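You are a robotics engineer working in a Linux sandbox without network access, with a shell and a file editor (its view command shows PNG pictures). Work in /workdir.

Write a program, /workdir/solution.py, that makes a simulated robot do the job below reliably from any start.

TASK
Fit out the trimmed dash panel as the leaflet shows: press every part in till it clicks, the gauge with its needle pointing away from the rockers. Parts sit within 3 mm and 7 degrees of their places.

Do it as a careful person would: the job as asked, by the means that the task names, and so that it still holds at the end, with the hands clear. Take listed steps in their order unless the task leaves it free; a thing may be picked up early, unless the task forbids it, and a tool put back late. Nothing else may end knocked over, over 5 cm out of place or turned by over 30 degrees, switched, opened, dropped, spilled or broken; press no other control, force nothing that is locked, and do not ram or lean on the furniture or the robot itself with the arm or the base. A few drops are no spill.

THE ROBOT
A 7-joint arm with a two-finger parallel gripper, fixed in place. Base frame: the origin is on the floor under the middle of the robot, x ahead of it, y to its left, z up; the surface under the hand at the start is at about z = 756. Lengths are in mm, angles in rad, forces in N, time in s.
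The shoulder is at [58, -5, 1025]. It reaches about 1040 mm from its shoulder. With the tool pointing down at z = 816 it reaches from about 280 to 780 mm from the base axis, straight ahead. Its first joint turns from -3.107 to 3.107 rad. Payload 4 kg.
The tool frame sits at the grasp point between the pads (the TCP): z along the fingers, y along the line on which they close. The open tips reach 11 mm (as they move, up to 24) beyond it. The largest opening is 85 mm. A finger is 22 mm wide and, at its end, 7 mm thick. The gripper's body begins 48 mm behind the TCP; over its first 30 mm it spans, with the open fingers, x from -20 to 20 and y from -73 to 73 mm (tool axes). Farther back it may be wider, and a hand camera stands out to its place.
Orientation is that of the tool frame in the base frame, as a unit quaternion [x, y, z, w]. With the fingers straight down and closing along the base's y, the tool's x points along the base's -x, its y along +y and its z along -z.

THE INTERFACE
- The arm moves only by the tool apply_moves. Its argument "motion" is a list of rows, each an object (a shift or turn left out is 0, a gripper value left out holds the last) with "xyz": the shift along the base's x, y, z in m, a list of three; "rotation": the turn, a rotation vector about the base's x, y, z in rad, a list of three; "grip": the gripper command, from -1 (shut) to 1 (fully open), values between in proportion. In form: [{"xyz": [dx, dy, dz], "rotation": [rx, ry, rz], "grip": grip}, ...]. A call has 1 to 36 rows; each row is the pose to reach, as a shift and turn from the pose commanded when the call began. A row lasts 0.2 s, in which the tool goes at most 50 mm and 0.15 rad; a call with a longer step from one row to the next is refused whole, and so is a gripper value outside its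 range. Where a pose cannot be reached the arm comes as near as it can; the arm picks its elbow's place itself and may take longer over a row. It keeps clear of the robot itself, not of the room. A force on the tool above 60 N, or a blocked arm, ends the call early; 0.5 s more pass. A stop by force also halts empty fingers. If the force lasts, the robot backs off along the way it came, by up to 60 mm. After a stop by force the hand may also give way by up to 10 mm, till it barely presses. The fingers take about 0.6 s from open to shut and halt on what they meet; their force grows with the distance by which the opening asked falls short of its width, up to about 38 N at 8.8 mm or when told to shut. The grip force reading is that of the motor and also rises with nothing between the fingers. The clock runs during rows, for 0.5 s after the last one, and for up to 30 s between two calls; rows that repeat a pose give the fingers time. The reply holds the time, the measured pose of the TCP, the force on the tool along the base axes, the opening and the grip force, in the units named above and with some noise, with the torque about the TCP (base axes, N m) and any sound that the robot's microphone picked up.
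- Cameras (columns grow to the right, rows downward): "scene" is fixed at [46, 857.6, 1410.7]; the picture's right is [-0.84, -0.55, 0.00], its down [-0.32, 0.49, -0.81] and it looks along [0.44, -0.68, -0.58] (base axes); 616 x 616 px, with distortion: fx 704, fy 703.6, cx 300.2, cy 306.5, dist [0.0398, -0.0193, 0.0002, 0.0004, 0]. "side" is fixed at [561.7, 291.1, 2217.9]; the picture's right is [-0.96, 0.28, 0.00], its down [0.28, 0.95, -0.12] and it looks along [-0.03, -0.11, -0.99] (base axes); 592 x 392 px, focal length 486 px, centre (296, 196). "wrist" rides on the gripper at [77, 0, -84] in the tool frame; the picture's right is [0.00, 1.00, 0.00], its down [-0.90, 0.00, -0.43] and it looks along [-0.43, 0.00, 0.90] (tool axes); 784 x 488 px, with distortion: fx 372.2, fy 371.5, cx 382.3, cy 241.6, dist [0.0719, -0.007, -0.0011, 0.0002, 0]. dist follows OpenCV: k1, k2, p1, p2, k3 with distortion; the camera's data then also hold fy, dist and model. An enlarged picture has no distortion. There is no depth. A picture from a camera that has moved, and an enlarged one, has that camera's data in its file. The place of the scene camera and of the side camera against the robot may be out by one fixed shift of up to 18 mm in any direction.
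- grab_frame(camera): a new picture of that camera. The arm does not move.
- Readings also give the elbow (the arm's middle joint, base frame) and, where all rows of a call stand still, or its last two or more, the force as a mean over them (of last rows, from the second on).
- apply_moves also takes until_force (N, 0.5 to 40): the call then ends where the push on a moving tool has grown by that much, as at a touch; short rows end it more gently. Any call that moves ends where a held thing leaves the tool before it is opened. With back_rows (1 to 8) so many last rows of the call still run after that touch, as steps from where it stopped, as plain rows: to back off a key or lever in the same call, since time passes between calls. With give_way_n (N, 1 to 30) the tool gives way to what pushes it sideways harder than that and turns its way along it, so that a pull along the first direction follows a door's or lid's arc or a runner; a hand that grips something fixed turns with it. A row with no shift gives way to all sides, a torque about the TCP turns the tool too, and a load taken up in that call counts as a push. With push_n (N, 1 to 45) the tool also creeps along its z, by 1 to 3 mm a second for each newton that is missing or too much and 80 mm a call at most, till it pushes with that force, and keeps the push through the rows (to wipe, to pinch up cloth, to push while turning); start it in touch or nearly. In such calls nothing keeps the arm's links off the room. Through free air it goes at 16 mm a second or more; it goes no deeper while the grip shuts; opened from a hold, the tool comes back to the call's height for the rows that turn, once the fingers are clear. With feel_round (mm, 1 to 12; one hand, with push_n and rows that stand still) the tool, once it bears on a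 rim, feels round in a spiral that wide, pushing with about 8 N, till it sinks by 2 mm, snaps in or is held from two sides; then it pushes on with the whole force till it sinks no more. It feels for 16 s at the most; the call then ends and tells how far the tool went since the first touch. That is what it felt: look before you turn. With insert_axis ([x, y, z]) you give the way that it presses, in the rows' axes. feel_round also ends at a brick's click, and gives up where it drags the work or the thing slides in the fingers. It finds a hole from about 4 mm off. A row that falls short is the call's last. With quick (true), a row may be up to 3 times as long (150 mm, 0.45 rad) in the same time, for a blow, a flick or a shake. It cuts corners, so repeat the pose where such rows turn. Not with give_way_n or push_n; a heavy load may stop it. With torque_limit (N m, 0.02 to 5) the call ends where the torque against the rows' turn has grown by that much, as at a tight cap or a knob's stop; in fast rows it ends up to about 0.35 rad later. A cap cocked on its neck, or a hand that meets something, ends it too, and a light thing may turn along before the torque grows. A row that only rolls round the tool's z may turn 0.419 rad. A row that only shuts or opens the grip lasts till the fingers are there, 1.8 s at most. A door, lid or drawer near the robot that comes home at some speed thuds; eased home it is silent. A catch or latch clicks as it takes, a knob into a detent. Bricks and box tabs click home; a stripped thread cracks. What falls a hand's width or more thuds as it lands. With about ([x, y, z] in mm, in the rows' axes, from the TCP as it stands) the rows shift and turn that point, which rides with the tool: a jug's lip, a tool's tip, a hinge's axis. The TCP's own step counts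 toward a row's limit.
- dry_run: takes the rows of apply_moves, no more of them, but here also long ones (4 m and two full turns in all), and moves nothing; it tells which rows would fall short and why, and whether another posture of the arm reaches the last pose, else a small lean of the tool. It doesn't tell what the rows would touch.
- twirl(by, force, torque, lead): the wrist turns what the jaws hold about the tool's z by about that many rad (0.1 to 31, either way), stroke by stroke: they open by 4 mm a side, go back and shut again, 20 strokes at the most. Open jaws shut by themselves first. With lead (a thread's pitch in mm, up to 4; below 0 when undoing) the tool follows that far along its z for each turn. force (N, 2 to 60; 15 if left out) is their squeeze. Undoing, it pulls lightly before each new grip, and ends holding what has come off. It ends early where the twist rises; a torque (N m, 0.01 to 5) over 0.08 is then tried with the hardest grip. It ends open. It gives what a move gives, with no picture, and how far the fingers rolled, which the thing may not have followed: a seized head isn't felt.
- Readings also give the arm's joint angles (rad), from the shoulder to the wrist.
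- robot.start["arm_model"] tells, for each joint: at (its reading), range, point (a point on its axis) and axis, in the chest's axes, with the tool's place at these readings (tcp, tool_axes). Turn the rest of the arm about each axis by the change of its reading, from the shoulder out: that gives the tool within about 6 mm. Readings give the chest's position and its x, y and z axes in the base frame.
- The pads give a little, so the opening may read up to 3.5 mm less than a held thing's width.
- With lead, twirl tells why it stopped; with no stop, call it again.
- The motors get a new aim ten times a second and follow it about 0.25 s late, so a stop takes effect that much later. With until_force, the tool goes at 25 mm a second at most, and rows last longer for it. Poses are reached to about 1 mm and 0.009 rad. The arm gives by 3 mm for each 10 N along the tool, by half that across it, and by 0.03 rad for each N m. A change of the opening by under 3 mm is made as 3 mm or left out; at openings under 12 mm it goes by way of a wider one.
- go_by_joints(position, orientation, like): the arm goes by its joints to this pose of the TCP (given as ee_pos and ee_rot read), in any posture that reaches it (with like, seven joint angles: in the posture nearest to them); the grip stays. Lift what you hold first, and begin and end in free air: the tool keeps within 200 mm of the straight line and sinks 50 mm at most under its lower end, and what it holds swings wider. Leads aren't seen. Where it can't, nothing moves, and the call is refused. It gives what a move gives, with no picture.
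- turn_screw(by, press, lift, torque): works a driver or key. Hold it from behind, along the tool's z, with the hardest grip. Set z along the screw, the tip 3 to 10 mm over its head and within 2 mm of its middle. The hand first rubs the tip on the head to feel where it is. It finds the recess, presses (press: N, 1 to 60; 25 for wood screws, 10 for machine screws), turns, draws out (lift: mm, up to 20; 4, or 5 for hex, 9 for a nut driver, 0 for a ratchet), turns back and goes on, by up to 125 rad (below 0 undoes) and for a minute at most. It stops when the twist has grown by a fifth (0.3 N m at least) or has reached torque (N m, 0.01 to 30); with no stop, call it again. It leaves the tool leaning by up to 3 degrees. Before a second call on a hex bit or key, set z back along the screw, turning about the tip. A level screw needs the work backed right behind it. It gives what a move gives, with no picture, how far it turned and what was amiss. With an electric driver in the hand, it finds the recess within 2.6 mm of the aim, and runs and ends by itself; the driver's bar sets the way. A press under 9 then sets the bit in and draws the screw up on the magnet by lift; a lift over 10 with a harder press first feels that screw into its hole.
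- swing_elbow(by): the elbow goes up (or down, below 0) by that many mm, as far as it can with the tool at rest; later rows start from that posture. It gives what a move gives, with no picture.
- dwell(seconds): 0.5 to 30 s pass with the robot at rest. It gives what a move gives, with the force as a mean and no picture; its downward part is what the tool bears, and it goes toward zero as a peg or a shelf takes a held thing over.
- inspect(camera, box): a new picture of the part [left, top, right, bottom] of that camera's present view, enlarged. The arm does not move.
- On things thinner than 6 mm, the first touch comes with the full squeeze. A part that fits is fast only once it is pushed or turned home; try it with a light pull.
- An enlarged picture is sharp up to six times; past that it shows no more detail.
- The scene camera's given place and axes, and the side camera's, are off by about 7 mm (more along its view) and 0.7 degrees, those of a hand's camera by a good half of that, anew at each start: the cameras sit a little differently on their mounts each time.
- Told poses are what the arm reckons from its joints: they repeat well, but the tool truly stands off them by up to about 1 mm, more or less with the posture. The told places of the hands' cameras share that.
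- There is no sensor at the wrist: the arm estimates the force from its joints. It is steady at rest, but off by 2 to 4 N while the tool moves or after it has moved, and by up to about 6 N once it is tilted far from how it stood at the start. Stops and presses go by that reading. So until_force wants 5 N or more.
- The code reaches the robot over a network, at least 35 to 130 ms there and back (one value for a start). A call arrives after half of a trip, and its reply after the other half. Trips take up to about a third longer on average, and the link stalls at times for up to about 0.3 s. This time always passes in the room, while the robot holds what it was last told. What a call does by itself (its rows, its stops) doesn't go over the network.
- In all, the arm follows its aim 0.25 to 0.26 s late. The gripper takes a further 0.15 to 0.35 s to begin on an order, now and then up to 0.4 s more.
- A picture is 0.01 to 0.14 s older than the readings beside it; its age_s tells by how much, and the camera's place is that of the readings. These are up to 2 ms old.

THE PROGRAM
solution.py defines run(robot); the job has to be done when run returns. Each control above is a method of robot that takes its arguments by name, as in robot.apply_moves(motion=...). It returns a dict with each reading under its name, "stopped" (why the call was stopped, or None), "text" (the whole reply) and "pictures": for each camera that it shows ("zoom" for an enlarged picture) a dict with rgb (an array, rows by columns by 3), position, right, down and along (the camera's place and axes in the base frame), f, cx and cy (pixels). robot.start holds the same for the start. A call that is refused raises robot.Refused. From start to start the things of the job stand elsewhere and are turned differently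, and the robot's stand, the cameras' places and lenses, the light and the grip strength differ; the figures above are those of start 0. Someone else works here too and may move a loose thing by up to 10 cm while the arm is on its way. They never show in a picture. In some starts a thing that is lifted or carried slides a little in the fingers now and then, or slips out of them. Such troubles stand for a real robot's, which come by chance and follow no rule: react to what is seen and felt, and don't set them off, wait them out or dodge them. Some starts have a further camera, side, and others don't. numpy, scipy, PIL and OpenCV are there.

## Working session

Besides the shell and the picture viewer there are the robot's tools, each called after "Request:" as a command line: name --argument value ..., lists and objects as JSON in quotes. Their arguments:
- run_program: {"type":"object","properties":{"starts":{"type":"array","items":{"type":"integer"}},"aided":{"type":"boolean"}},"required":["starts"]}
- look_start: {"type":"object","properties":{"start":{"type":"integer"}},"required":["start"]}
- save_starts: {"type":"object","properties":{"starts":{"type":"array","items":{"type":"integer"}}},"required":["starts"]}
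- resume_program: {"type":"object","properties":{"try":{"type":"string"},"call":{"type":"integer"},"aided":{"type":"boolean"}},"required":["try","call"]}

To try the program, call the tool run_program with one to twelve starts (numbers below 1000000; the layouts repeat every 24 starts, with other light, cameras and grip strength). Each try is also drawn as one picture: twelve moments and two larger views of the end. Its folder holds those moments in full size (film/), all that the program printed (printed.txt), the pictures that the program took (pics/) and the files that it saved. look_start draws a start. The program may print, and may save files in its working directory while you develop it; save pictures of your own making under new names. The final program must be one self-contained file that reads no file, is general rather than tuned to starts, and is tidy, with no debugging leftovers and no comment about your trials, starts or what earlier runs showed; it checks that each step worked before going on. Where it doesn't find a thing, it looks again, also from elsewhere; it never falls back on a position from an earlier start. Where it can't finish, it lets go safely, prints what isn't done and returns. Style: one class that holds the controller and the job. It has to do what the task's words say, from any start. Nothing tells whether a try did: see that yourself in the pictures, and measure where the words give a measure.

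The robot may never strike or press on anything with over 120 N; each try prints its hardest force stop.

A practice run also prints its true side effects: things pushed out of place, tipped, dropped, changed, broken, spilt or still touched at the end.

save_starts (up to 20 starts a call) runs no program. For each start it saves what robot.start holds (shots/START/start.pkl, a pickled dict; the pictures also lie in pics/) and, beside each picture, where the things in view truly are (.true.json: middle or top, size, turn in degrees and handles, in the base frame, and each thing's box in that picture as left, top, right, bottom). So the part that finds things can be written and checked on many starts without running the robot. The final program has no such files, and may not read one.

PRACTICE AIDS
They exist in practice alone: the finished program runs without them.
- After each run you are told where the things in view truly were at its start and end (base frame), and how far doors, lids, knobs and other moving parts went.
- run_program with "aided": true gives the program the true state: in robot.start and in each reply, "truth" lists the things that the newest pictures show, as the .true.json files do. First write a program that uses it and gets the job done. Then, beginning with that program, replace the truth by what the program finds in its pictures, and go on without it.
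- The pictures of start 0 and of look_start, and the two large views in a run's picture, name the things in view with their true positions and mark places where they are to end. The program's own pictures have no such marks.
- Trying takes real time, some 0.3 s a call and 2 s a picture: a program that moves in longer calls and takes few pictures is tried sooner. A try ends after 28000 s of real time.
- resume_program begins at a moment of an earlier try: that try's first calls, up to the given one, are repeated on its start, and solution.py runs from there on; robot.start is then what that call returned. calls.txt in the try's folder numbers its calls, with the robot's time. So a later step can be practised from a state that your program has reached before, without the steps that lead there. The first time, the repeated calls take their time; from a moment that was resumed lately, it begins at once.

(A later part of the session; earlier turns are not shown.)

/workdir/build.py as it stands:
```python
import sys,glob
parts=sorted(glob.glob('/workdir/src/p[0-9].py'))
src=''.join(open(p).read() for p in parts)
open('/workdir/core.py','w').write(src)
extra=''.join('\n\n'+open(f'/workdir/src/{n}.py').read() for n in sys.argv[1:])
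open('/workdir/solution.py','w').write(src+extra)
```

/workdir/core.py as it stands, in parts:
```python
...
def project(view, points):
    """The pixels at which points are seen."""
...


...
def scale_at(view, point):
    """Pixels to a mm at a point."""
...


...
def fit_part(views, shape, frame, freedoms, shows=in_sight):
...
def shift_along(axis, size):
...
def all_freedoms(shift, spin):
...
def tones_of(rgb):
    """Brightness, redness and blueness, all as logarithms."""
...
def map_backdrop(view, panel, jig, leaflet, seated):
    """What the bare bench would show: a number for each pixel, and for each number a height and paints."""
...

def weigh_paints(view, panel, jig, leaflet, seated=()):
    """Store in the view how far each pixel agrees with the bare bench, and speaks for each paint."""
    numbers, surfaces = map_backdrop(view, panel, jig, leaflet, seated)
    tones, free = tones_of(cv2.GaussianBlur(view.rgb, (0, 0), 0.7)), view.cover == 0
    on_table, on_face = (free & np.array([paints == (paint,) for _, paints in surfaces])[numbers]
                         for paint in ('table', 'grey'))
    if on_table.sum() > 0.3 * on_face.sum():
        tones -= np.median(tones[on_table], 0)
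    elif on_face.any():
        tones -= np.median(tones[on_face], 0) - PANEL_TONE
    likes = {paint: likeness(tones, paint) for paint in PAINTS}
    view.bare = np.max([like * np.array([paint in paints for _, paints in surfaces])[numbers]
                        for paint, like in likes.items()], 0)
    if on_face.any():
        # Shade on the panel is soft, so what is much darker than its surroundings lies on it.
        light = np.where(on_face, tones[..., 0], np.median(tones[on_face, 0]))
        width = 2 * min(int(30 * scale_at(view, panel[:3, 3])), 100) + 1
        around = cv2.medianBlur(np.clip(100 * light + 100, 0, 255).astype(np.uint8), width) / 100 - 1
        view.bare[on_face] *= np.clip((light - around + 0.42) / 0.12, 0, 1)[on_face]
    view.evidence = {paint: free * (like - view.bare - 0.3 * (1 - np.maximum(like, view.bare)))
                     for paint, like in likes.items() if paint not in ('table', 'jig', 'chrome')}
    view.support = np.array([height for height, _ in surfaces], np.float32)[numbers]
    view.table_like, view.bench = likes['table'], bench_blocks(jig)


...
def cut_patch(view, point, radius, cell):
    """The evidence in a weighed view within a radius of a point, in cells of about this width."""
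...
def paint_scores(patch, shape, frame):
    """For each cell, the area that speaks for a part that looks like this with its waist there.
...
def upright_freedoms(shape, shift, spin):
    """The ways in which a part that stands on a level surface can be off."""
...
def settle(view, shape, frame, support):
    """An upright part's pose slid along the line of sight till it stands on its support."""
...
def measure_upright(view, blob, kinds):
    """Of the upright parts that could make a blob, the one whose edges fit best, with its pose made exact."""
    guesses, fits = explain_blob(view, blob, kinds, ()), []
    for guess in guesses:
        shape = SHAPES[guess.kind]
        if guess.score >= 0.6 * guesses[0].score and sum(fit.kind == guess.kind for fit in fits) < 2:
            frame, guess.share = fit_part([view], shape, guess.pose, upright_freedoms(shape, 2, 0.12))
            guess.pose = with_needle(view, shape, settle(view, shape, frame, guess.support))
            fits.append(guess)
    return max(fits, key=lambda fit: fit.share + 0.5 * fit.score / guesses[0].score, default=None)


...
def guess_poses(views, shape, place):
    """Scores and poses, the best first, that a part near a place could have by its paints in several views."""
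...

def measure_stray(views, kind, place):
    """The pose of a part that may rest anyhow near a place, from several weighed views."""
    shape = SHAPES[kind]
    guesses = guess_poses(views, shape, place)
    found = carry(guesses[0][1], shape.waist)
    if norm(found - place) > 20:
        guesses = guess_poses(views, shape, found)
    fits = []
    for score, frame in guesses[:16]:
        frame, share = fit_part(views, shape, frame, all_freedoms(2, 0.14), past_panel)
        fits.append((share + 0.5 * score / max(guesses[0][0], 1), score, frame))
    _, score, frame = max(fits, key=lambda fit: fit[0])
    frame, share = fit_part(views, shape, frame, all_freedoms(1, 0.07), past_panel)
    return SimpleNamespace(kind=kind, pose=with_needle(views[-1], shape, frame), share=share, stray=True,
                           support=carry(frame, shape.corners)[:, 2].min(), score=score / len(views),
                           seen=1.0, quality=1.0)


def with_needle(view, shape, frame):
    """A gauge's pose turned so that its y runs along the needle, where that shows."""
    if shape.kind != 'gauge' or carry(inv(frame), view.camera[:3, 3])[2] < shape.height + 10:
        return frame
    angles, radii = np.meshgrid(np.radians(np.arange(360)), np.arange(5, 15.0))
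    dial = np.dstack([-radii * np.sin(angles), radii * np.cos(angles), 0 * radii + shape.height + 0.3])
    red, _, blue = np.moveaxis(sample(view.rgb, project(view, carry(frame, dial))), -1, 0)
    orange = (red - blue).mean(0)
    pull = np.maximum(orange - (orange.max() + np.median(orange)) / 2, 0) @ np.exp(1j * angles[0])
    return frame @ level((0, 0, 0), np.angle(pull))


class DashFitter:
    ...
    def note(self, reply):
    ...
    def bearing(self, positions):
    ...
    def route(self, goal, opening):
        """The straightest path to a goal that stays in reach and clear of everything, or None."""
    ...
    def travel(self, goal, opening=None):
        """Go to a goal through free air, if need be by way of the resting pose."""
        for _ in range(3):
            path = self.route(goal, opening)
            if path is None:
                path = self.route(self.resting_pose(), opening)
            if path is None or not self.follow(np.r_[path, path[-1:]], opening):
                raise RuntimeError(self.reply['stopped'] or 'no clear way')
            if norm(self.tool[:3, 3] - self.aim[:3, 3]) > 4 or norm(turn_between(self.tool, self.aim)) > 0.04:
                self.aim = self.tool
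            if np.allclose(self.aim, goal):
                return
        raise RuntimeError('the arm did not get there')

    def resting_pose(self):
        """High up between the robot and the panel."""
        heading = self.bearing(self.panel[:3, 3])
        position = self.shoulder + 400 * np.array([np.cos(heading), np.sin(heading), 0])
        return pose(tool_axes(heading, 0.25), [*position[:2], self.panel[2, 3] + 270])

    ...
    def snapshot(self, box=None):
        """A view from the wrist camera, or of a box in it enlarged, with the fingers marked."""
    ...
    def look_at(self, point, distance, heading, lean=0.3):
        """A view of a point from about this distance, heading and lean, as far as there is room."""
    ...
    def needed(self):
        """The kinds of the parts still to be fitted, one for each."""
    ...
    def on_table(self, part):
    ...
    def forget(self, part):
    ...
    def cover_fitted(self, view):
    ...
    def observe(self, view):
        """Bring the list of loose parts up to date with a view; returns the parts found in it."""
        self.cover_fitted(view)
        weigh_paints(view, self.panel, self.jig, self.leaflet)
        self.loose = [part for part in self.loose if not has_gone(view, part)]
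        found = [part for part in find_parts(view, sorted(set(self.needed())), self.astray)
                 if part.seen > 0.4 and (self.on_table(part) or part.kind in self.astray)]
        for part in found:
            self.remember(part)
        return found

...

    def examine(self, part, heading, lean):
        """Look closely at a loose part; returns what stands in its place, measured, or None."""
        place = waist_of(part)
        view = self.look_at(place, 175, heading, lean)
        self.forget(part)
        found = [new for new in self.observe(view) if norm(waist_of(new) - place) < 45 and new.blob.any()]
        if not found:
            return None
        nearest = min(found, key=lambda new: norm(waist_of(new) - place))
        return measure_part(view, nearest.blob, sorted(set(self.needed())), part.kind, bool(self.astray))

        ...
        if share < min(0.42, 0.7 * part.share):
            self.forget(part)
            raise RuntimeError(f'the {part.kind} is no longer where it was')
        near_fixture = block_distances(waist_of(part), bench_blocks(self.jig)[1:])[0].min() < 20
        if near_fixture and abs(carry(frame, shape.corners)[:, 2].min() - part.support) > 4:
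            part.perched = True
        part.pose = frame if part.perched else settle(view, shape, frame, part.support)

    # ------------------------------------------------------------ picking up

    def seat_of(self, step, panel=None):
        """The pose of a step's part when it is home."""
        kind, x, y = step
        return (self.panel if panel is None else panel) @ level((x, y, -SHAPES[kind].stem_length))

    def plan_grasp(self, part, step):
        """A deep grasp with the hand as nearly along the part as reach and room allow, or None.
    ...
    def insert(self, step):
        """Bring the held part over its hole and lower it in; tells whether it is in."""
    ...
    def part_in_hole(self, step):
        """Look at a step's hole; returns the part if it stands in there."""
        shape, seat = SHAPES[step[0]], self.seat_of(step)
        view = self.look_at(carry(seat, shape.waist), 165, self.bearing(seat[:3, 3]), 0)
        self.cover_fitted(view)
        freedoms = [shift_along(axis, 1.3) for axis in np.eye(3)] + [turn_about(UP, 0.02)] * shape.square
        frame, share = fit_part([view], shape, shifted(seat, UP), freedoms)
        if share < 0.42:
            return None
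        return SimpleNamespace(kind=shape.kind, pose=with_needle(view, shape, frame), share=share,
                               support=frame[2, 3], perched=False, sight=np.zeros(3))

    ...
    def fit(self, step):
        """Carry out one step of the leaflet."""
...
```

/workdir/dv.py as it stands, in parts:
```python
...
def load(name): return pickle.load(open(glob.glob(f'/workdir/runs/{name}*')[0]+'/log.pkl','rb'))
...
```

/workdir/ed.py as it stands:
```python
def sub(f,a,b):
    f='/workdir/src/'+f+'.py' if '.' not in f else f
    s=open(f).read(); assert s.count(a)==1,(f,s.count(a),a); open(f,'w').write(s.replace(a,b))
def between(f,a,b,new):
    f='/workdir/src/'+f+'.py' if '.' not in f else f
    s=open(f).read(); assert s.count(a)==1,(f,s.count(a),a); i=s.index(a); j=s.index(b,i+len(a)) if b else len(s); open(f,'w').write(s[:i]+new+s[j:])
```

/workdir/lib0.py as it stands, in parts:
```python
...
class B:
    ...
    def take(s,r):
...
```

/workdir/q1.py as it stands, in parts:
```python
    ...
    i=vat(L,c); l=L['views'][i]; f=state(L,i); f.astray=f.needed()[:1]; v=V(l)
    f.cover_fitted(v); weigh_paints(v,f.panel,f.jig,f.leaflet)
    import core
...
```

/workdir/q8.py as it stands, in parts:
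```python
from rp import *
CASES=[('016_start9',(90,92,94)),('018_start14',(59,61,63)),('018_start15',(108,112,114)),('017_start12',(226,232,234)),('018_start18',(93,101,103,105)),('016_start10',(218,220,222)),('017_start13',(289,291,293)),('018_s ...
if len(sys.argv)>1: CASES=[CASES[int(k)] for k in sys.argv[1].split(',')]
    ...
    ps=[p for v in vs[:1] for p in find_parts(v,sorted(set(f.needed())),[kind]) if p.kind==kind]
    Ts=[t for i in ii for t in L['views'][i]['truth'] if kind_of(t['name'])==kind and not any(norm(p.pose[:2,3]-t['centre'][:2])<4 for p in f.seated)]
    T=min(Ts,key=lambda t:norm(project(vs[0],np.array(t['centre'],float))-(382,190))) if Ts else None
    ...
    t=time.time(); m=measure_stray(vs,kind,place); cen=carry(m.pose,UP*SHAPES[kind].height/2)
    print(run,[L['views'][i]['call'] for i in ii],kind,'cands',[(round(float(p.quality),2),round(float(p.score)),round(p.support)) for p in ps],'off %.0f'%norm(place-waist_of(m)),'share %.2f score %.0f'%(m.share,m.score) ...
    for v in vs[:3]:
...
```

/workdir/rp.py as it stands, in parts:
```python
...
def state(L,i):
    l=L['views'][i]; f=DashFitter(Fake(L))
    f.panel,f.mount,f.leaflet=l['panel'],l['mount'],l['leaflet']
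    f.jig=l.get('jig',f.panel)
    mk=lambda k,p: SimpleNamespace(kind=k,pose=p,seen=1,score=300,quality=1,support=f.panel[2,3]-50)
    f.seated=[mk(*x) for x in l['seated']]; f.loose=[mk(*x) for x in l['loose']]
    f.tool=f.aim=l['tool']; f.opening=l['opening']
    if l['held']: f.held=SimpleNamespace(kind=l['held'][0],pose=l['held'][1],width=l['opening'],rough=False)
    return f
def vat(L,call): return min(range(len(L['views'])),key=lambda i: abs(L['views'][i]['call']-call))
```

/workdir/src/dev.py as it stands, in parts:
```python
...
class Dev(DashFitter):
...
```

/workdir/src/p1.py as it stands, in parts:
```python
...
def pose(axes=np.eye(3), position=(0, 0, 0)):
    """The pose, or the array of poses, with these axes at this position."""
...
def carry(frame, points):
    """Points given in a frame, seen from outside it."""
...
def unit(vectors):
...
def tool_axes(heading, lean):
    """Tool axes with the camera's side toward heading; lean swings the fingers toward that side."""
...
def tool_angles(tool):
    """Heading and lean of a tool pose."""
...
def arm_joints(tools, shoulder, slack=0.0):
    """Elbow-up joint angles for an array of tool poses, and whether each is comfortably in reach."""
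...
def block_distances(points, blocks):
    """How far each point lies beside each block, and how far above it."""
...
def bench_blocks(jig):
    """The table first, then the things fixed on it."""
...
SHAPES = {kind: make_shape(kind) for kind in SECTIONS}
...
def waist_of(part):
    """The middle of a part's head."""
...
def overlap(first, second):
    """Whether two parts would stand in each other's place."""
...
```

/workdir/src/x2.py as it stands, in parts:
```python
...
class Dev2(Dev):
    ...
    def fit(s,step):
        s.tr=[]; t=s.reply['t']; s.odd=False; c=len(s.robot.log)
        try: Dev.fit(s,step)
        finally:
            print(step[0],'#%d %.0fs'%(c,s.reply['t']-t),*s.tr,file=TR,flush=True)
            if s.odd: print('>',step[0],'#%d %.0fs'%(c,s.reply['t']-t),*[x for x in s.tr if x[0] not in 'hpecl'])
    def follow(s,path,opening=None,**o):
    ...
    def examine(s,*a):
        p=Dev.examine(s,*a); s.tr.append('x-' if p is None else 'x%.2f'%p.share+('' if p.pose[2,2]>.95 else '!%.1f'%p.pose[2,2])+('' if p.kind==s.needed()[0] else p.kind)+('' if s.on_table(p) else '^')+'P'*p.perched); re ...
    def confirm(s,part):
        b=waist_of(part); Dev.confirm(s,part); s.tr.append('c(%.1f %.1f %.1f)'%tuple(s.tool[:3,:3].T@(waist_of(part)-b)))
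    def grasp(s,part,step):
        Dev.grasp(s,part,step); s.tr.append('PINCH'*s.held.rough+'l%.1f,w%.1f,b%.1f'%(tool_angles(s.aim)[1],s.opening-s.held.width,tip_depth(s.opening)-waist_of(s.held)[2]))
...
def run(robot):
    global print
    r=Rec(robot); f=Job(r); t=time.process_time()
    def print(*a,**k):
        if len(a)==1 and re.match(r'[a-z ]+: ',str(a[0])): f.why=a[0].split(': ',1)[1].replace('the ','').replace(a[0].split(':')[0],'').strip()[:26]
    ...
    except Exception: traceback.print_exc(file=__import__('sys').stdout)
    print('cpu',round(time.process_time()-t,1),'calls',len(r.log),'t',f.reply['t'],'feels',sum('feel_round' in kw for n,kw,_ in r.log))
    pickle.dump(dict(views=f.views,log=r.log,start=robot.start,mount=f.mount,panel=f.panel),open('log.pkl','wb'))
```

View /workdir/tmp/a.png

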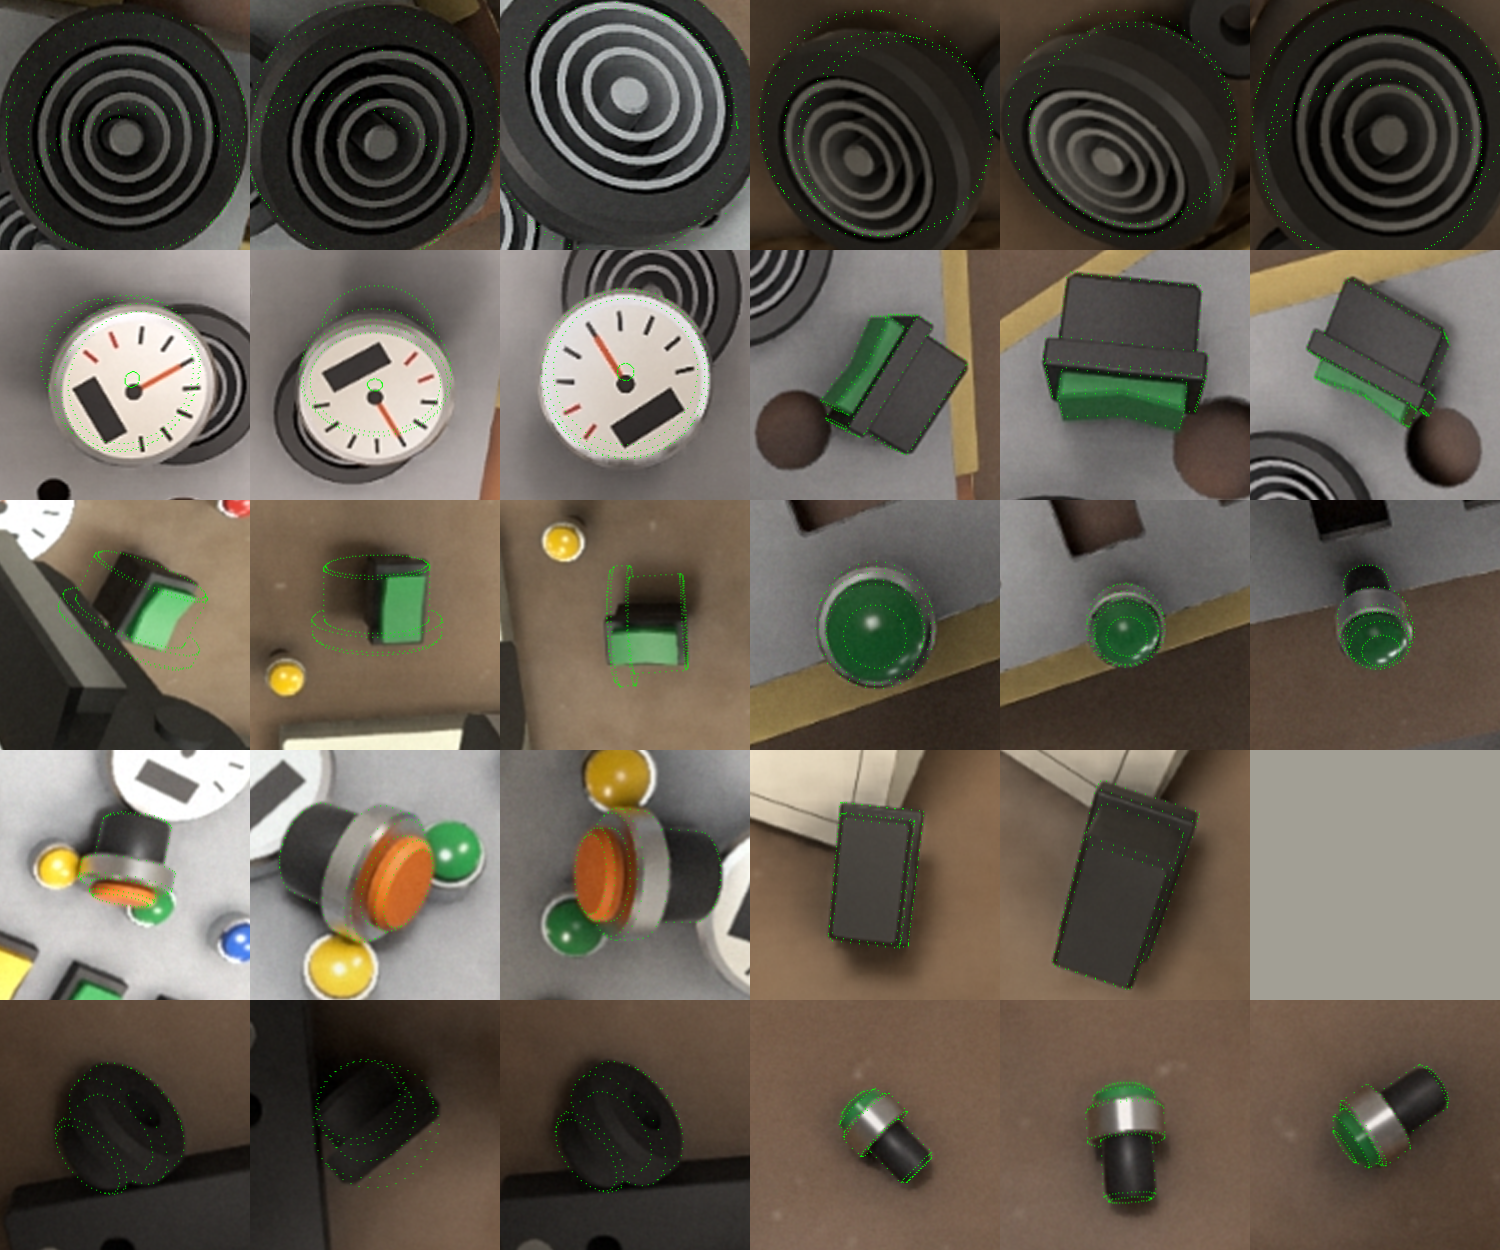

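```bash
cd /workdir && sed -i 's/f.cover_fitted(v); weigh_paints(v,f.panel,f.jig,f.leaflet)/weigh_paints(v,f.panel,f.jig,f.leaflet,f.seated)/' q1.py && python q1.py 018_start15 108,114 | cut -c1-150 | head -30; cat > q9.py <<'EOF'
from rp import *
import core
for run,c in (('018_start15',108),('018_start15',114),('018_start18',93),('017_start12',226),('017_start12',234),('017_start13',288),('018_start17',171),('018_start16',530),('017_start11',520)):
    L=load(run); i=vat(L,c); f=state(L,i); v=V(L['views'][i]); n,s=map_backdrop(v,f.panel,f.jig,f.leaflet,f.seated)
    t=tones_of(cv2.GaussianBlur(v.rgb,(0,0),.7)); free=v.cover==0
    tab=np.median(t[free&(n==1)],0); t-=tab
    out=[run,c,'table',tab,'face',np.percentile(t[free&(n==10)][:,0],[2,10,50,90,98]),np.median(t[free&(n==10)],0)[1:]]
    for tr in L['views'][i]['truth']:
        if 'gauge' in tr['name']:
            p=project(v,np.array(tr['centre'])+(0,0,15.)).astype(int); w=t[p[1]-14:p[1]+14,p[0]-14:p[0]+14].reshape(-1,3)
            if len(w): out+=['gauge',np.median(w,0)]
    print(*out)
EOF
python q9.py
```

```text
108 blob 657 99 2011 [('blue rocker', 990, 0.66, 1.0, np.float64(1.0), 739), ('blue rocker', 882, 0.57, 1.0, np.float64(1.0), 739)]
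108 blob 760 306 1639 [('red rocker', 1220, 0.75, 0.82, np.float64(1.0), 739), ('red rocker', 1174, 0.76, 0.79, np.float64(1.0), 739)]
108 blob 313 388 923 [('yellow rocker', 895, 0.74, 1.0, np.float64(1.0), 739), ('yellow rocker', 791, 0.7, 1.0, np.float64(1.0), 739)]
108 blob 13 270 826 [('grommet', 532, 0.87, 0.69, np.float64(1.0), 739), ('gauge', 386, 0.54, 0.29, np.float64(-1.0), 739)]
108 blob 411 183 667 [('grommet', 68, 0.12, 1.0, np.float64(1.0), 789), ('gauge', -377, -0.74, 0.34, np.float64(-1.0), 789)]
108 blob 264 407 481 [('grommet', 399, 0.62, 1.0, np.float64(1.0), 739), ('gauge', -151, -1.2, 0.07, np.float64(-1.0), 739)]
108 blob 457 416 293 [('horn', 397, 0.71, 1.0, np.float64(1.0), 739)]
108 blob 767 255 269 [('green lens', 244, 0.63, 1.0, np.float64(1.0), 739), ('green rocker', -305, -0.99, 0.16, np.float64(1.0), 739)]
108 blob 117 360 251 [('clip', 185, 0.5, 1.0, np.float64(1.0), 739), ('gauge', 49, 0.13, 0.22, np.float64(0.2), 739)]
108 blob 525 427 248 [('red lens', 231, 0.82, 0.96, np.float64(1.0), 739), ('red rocker', 30, 0.07, 0.31, np.float64(1.0), 739)]
108 blob 399 382 197 [('blue lens', 165, 0.67, 1.0, np.float64(1.0), 739), ('grommet', -133, -0.99, 0.23, np.float64(1.0), 739)]
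108 blob 414 221 121 [('grommet', -60, -0.44, 0.25, np.float64(1.0), 789), ('gauge', -102, -0.19, 0.36, np.float64(-1.0), 789)]
108 blob 2 100 73 [('gauge', 0, 0.0, -0.0, np.float64(0.0), 739), ('port', 0, 0.0, -0.0, np.float64(1.0), 739)]
114 blob 625 260 1451 [('yellow rocker', 1021, 0.72, 1.0, np.float64(1.0), 739), ('yellow rocker', 899, 0.66, 1.0, np.float64(1.0), 739)]
114 blob 369 142 1165 [('gauge', 353, 0.19, 1.0, np.float64(1.0), 789), ('port', 171, 0.34, 1.0, np.float64(1.0), 789)]
114 blob 712 73 952 [('horn', 418, 0.56, 1.0, np.float64(1.0), 739), ('gauge', 0, -0.0, 0.0, np.float64(0.2), 739)]
114 blob 643 312 759 [('grommet', 497, 0.67, 1.0, np.float64(1.0), 739), ('gauge', -677, -0.58, 0.54, np.float64(-1.0), 739)]
114 blob 461 475 517 [('grommet', 470, 0.74, 0.92, np.float64(1.0), 739), ('gauge', 224, 0.31, 0.36, np.float64(-1.0), 739)]
114 blob 637 161 373 [('blue lens', 191, 0.67, 1.0, np.float64(1.0), 739), ('grommet', -149, -0.99, 0.2, np.float64(1.0), 739)]
114 blob 331 454 212 [('clip', 221, 0.68, 1.0, np.float64(1.0), 739), ('gauge', 0, 0.0, -0.0, np.float64(0.2), 789)]
114 blob 432 154 42 [('clip', 24, 0.1, 1.0, np.float64(1.0), 789), ('gauge', 18, 0.11, 0.13, np.float64(0.2), 789)]
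018_start15 108 table [ 4.93  0.22 -0.2 ] face [-0.17  0.09  0.34  0.42  0.45] [-0.17  0.19] gauge [ 0.55 -0.16  0.15]
018_start15 114 table [ 4.69  0.23 -0.21] face [0.03 0.24 0.43 0.55 0.66] [-0.19  0.19] gauge [ 0.67 -0.18  0.15]
018_start18 93 table [ 4.95  0.15 -0.22] face [-0.06  0.11  0.34  0.42  0.45] [-0.18  0.19] gauge [ 0.63 -0.15  0.22]
017_start12 226 table [ 4.53  0.21 -0.19] face [-0.14  0.29  0.47  0.54  0.56] [-0.19  0.18] gauge [ 0.9  -0.18  0.16]
017_start12 234 table [ 4.63  0.22 -0.21] face [-0.16  0.19  0.45  0.55  0.56] [-0.2  0.2] gauge [ 0.91 -0.19  0.18]
017_start13 288 table [ 4.84  0.2  -0.2 ] face [0.08 0.26 0.56 0.63 0.65] [-0.19  0.2 ] gauge [ 0.74 -0.2   0.2 ]
018_start17 171 table [ 4.54  0.22 -0.24] face [0.18 0.28 0.52 0.61 0.63] [-0.19  0.2 ] gauge [ 0.87 -0.2   0.17]
018_start16 530 table [ 4.88  0.19 -0.22] face [0.15 0.26 0.38 0.47 0.49] [-0.18  0.2 ] gauge [-1.32 -0.15  0.16]
017_start11 520 table [ 4.55  0.19 -0.23] face [0.25 0.36 0.58 0.63 0.65] [-0.2  0.2] gauge [ 0.93 -0.21  0.21]
```

View /workdir/tmp/a.png

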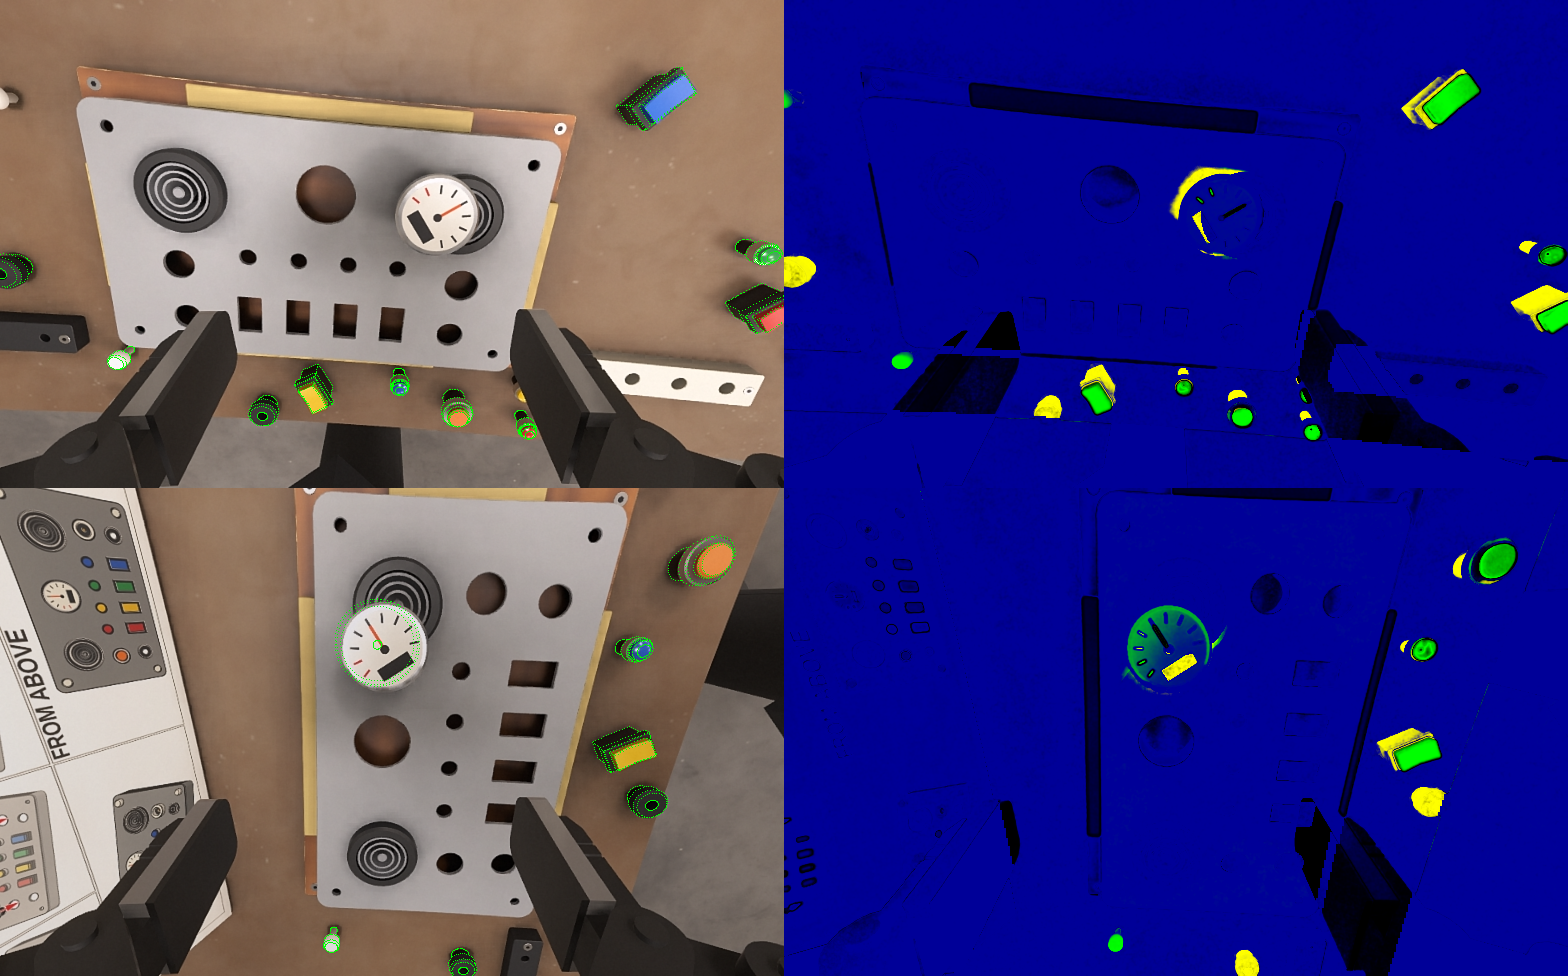

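```bash
cd /workdir && cat > e2.py <<'EOF'
from ed import *
between('p3',"    view.bare = np.max([like *","    view.evidence = {paint: free",'''    usual = {**likes, 'grey': likes['grey'] * like_face(tones[..., 0], on_face, scale_at(view, panel[:3, 3]))}
    view.bare = np.max([like * np.array([paint in paints for _, paints in surfaces])[numbers]
                        for paint, like in usual.items()], 0)
''')
sub('p3',"def weigh_paints(",'''def like_face(brightness, on_face, scale):
    """How well each brightness suits the panel's face, on which shade is soft: 0 to 1."""
    if on_face.sum() < 5000:
        return 1.0
    usual, palest = np.percentile(brightness[on_face], (50, 90))
    levels = np.clip(100 * np.where(on_face, brightness, usual) + 100, 0, 255).astype(np.uint8)
    around = cv2.medianBlur(levels, 2 * min(int(30 * scale), 100) + 1) / 100 - 1
    darker = on_face * np.clip((around - brightness - 0.3) / 0.12, 0, 1)
    return ((1 - darker) * np.clip((palest + 0.11 - brightness) / 0.05, 0, 1)).astype(np.float32)


def weigh_paints(''')
between('p3',"def measure_stray(","def with_needle(",'''def measure_stray(views, kind, place):
    """A part that may rest anyhow near a place, from several weighed views; its colour may prove another."""
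    shape = SHAPES[kind]
    guesses = guess_poses(views, shape, place)
    found = carry(guesses[0][1], shape.waist)
    if norm(found - place) > 20:
        guesses = guess_poses(views, shape, found)
    fits, tilts, best = [], [], max(guesses[0][0], 1)
    for score, frame in guesses:
        tilts.append(round(frame[2, 2], 1))
        if not fits or score > 0.5 * best and tilts.count(tilts[-1]) <= 4:
            frame, share = fit_part(views, shape, frame, all_freedoms(2, 0.14), past_panel)
            fits.append((share + 0.3 * score / best, frame))
    frame, share = fit_part(views, shape, max(fits, key=lambda fit: fit[0])[1], all_freedoms(1, 0.07), past_panel)
    patches = [cut_patch(view, carry(frame, shape.waist), 45, 1.2) for view in views]
    scores = {other: np.mean([np.take(paint_scores(patch, SHAPES[other], frame)[0], patch.pixels.size // 4)
                              for patch in patches])
              for other in SHAPES if other.split()[-1] == kind.split()[-1]}
    kind = max(scores, key=lambda other: scores[other] + 5 * (other == kind))
    return SimpleNamespace(kind=kind, pose=with_needle(views[-1], shape, frame), share=share, stray=True,
                           support=carry(frame, shape.corners)[:, 2].min(), score=scores[kind], seen=1, quality=1)


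''')
EOF
python e2.py; python build.py dev x2 x3; sed -i "s/(93,101,103,105)/(93,105,107,123)/; s/,kind,'cands'/,m.kind,'cands'/; s/Ts=\[t for i in ii/Ts=[t for i in ii[::-1]/" q8.py; python q8.py; python sh.py 018_start18 101,103,105,107,109,111,113,123,125
```

```text
016_start9 [90, 92, 94] vent cands [(0.55, 1204, 790), (0.3, 506, 790)] off 2 share 0.88 score 1206 err [0.57 0.06 0.51] tilt 18 18 10.5s
018_start14 [59, 61, 63] vent cands [(0.85, 1963, 740), (0.58, 1014, 740)] off 6 share 0.79 score 1988 err [-0.18 -0.    0.17] tilt 26 26 12.0s
018_start15 [108, 112, 114] gauge cands [(0.58, 979, 789)] off 11 share 0.64 score 776 err [-0.58 -0.58 -0.45] tilt 1 0 2.7s
017_start12 [226, 232, 234] green rocker cands [(0.68, 813, 790)] off 1 share 0.73 score 848 err [581.37 243.76 799.51] tilt 82 None 8.5s
018_start18 [93, 105, 107, 123] gauge cands [(0.29, 375, 739), (0.37, 480, 789), (0.25, 379, 789)] off 3 share 0.48 score 432 err [-0.52  0.19 -0.4 ] tilt 2 0 3.1s
016_start10 [218, 220, 223] green lens cands [(0.72, 148, 791)] off 1 share 0.61 score 162 err [-0.09  0.54  1.7 ] tilt 2 0 2.0s
017_start13 [288, 290, 292] horn cands [(0.6, 310, 789)] off 3 share 0.64 score 312 err [ 1.14 -0.83 -2.63] tilt 65 66 1.7s
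018_start14 [402, 430, 424] red rocker cands [(0.31, 251, 740)] off 7 share 0.76 score 306 err [-0.25  0.05 -0.3 ] tilt 145 147 8.7s
013_start2 [311, 323, 355] grommet cands [(0.57, 307, 740)] off 11 share 0.74 score 328 err [-0.36  0.15  0.71] tilt 71 71 3.6s
018_start12 [174, 176, 178] green lens cands [(0.53, 85, 740), (0.18, 31, 740)] off 7 share 0.58 score 138 err [252.1   -6.1  -16.37] tilt 78 77 2.8s
```

```bash
cd /workdir && cat > e2.py <<'EOF'
from ed import *
sub('p6',"""        self.cover_fitted(view)
        weigh_paints(view, self.panel, self.jig, self.leaflet)
        self.loose = [part""","""        weigh_paints(view, self.panel, self.jig, self.leaflet, self.seated)
        self.loose = [part""")
between('p6',"    def examine(self","    # ------------------------------------------------------------ picking up",'''    def examine(self, part, grasp):
        """Look at an upright part from the side of its grasp; returns what stands there, measured, or None."""
        place = waist_of(part)
        view = self.look_at(place, 175, *(tool_angles(grasp.tool) if grasp else (self.bearing(place), 0)))
        self.forget(part)
        found = [new for new in self.observe(view) if norm(waist_of(new) - place) < 45 and new.blob.any()]
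        if not found:
            return None
        nearest = min(found, key=lambda new: norm(waist_of(new) - place))
        part = measure_upright(view, nearest.blob, sorted(set(self.needed())))
        return part if part and part.seen > 0.8 and self.on_table(part) else None

    def examine_stray(self, part, aside):
        """Look from three sides at a part that may rest anyhow; returns it, measured."""
        place, views = waist_of(part), []
        for side in (2.1, -2.1, 0):
            views.append(self.look_at(place, 195, self.bearing(place) + aside + side, 0))
            self.observe(views[-1])
        return measure_stray(views, part.kind, place)

    def locate(self, step):
        """Find a loose part for a step and measure it, or return None."""
        kind, search, doubts = step[0], self.search(), []

        def doubted(part):
            return sum(norm(waist_of(part) - place) < 20 for place in doubts)

        while len(doubts) < 24:
            parts = sorted((part for part in self.loose if part.kind == kind and doubted(part) < 3),
                           key=lambda part: (doubted(part), -min(part.seen * part.quality, 0.45), self.on_table(part)))
            if not parts:
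                view, self.astray = next(search, None), [kind]
                if view is None:
                    break
                self.observe(view)
                continue
            plans = ((part, self.plan_grasp(part, step)) for part in parts)
            part, grasp = next((plan for plan in plans if plan[1] or plan[0].stray), (parts[0], None))
            self.last_seen, looks = waist_of(part), doubted(part)
            if looks or part.stray or self.astray:
                part = self.examine_stray(part, (0, 0.6, -0.6)[looks])
            else:
                part = self.examine(part, grasp)
            if part and part.share > (0.55, 0.5, 0.45)[looks]:
                self.loose = [other for other in self.loose if not overlap(other, part)] + [part]
                if part.kind == kind:
                    return part
            doubts.append(self.last_seen)
        return None

    def confirm(self, part):
        """Look at a measured part once more, from where the hand is now, and correct its pose."""
        shape, view = SHAPES[part.kind], self.snapshot()
        if part.stray:
            frame, share = fit_part([view], shape, part.pose, all_freedoms(0.7, 0.03))
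        else:
            freedoms = upright_freedoms(shape, 0.8, 0.03) + [shift_along(part.sight, 4)]
            frame, share = fit_part([view], shape, part.pose, freedoms)
            near_fixture = block_distances(waist_of(part), bench_blocks(self.jig)[1:])[0].min() < 20
            if not near_fixture or abs(frame[2, 3] - part.support) < 4:
                frame = settle(view, shape, frame, part.support)
        if share < min(0.42, 0.7 * part.share):
            self.forget(part)
            raise RuntimeError(f'the {part.kind} is no longer where it was')
        part.pose = frame

''')
sub('p6',"support=frame[2, 3], perched=False, sight=np.zeros(3))","support=frame[2, 3], stray=False, sight=np.zeros(3))")
sub('p3',"""            fits.append(guess)
    return max(""","""            guess.sight = unit(waist_of(guess) - view.camera[:3, 3])
            fits.append(guess)
    return max(""")
sub('p5',"""        for _ in range(3):
            path = self.route(goal, opening)""","""        for _ in range(3):
            if abs(self.reply['joint angles'][2]) > 0.9:
                self.note(self.robot.swing_elbow(by=300))
            path = self.route(goal, opening)""")
sub('p5',"""self.shoulder + 400 * np.array([np.cos(heading), np.sin(heading), 0])
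        return pose(tool_axes(heading, 0.25), [*position[:2], self.panel[2, 3] + 270])""","""self.shoulder + 440 * np.array([np.cos(heading), np.sin(heading), 0])
        return pose(tool_axes(heading, 0.1), [*position[:2], self.panel[2, 3] + 250])""")
sub('x2',"""+('' if s.on_table(p) else '^')+'P'*p.perched); return p
""","""); return p
    def examine_stray(s,*a):
        s.odd=True; p=Dev.examine_stray(s,*a); s.tr.append('X#%d:%.2f'%(len(s.robot.log),p.share)+('' if p.pose[2,2]>.95 else '!%.1f'%p.pose[2,2])+('' if p.kind==s.needed()[0] else p.kind)+('' if s.on_table(p) else '^')); return p
""")
sub('x2',"""'feels',sum('feel_round' in kw for n,kw,_ in r.log))""","""'feels',sum('feel_round' in kw for n,kw,_ in r.log),'swings',sum(n=='swing_elbow' for n,kw,_ in r.log))""")
sub('x2',"""*[x for x in s.tr if x[0] not in 'hpecl'])""","""re.sub(r'(S ){3,}',lambda m:'S*%d '%(len(m[0])//2),' '.join(x for x in s.tr if x[0] not in 'hpecl' and x!='H-').replace('[must be grasped anew] DOWN','D').replace('[dropped]',''))[:330])""")
sub('rp.py',"quality=1,","quality=1,stray=False,")
EOF
python e2.py; python build.py dev x2 x3; python - <<'EOF'
import sys; sys.path.insert(0,'/workdir')
from rp import *
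L=load('018_start14'); f=state(L,10); print(arm_joints(f.resting_pose()[None],f.shoulder))
# upright-only measure on upside-down parts
for run in ('017_start11','017_start13','018_start12','018_start14','018_start15','018_start16','018_start17'):
    L=load(run)
    for i,l in enumerate(L['views']):
        if l['tag'][1]!='examine' or not l['truth']: continue
        v=V(l); T=min(l['truth'],key=lambda t:norm(project(v,np.array(t['centre'],float))-(382,190)))
        if T['tilt']<30 or norm(project(v,np.array(T['centre'],float))-(382,190))>40: continue
        f=state(L,i); f.loose=[]; ps=[p for p in f.observe(v) if norm(waist_of(p)-T['centre'])<30]
        m=ps and measure_upright(v,ps[0].blob,sorted(set(f.needed())))
        if m and m.share>.42: print(run,l['call'],T['name'],T['tilt'],m.kind,round(m.share,2),round(m.quality,2))
EOF
```

```text
(array([[ 0.87,  0.26,  0.  ,  1.59, -0.  ,  1.2 ,  0.  ]]), array([ True]))
017_start11 278 orange horn button 135 grommet 0.45 0.71
017_start11 286 orange horn button 135 grommet 0.45 0.41
017_start11 470 cable grommet 180 grommet 0.49 0.62
017_start11 637 white push clip 70 clip 0.48 0.77
017_start13 452 orange horn button 180 grommet 0.45 0.53
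017_start13 577 cable grommet 65 grommet 0.43 0.66
017_start13 611 white push clip 70 clip 0.47 0.51
017_start13 628 white push clip 180 clip 0.52 0.6
017_start13 645 white push clip 70 clip 0.45 0.68
017_start13 686 white push clip 180 clip 0.49 0.48
017_start13 703 white push clip 180 clip 0.45 0.46
017_start13 754 white push clip 70 clip 0.5 0.54
017_start13 774 white push clip 70 clip 0.49 0.52
```

```bash
cd /workdir && sed -i 's/self.shoulder + 440 \*/self.shoulder + 450 */' src/p5.py && sed -i 's/^DROP=.*/DROP=lambda n: n in (1,2,7,9,11,12,13,16,18)/' src/x3.py && python build.py dev x2 x3
```

```text
(no output)
```

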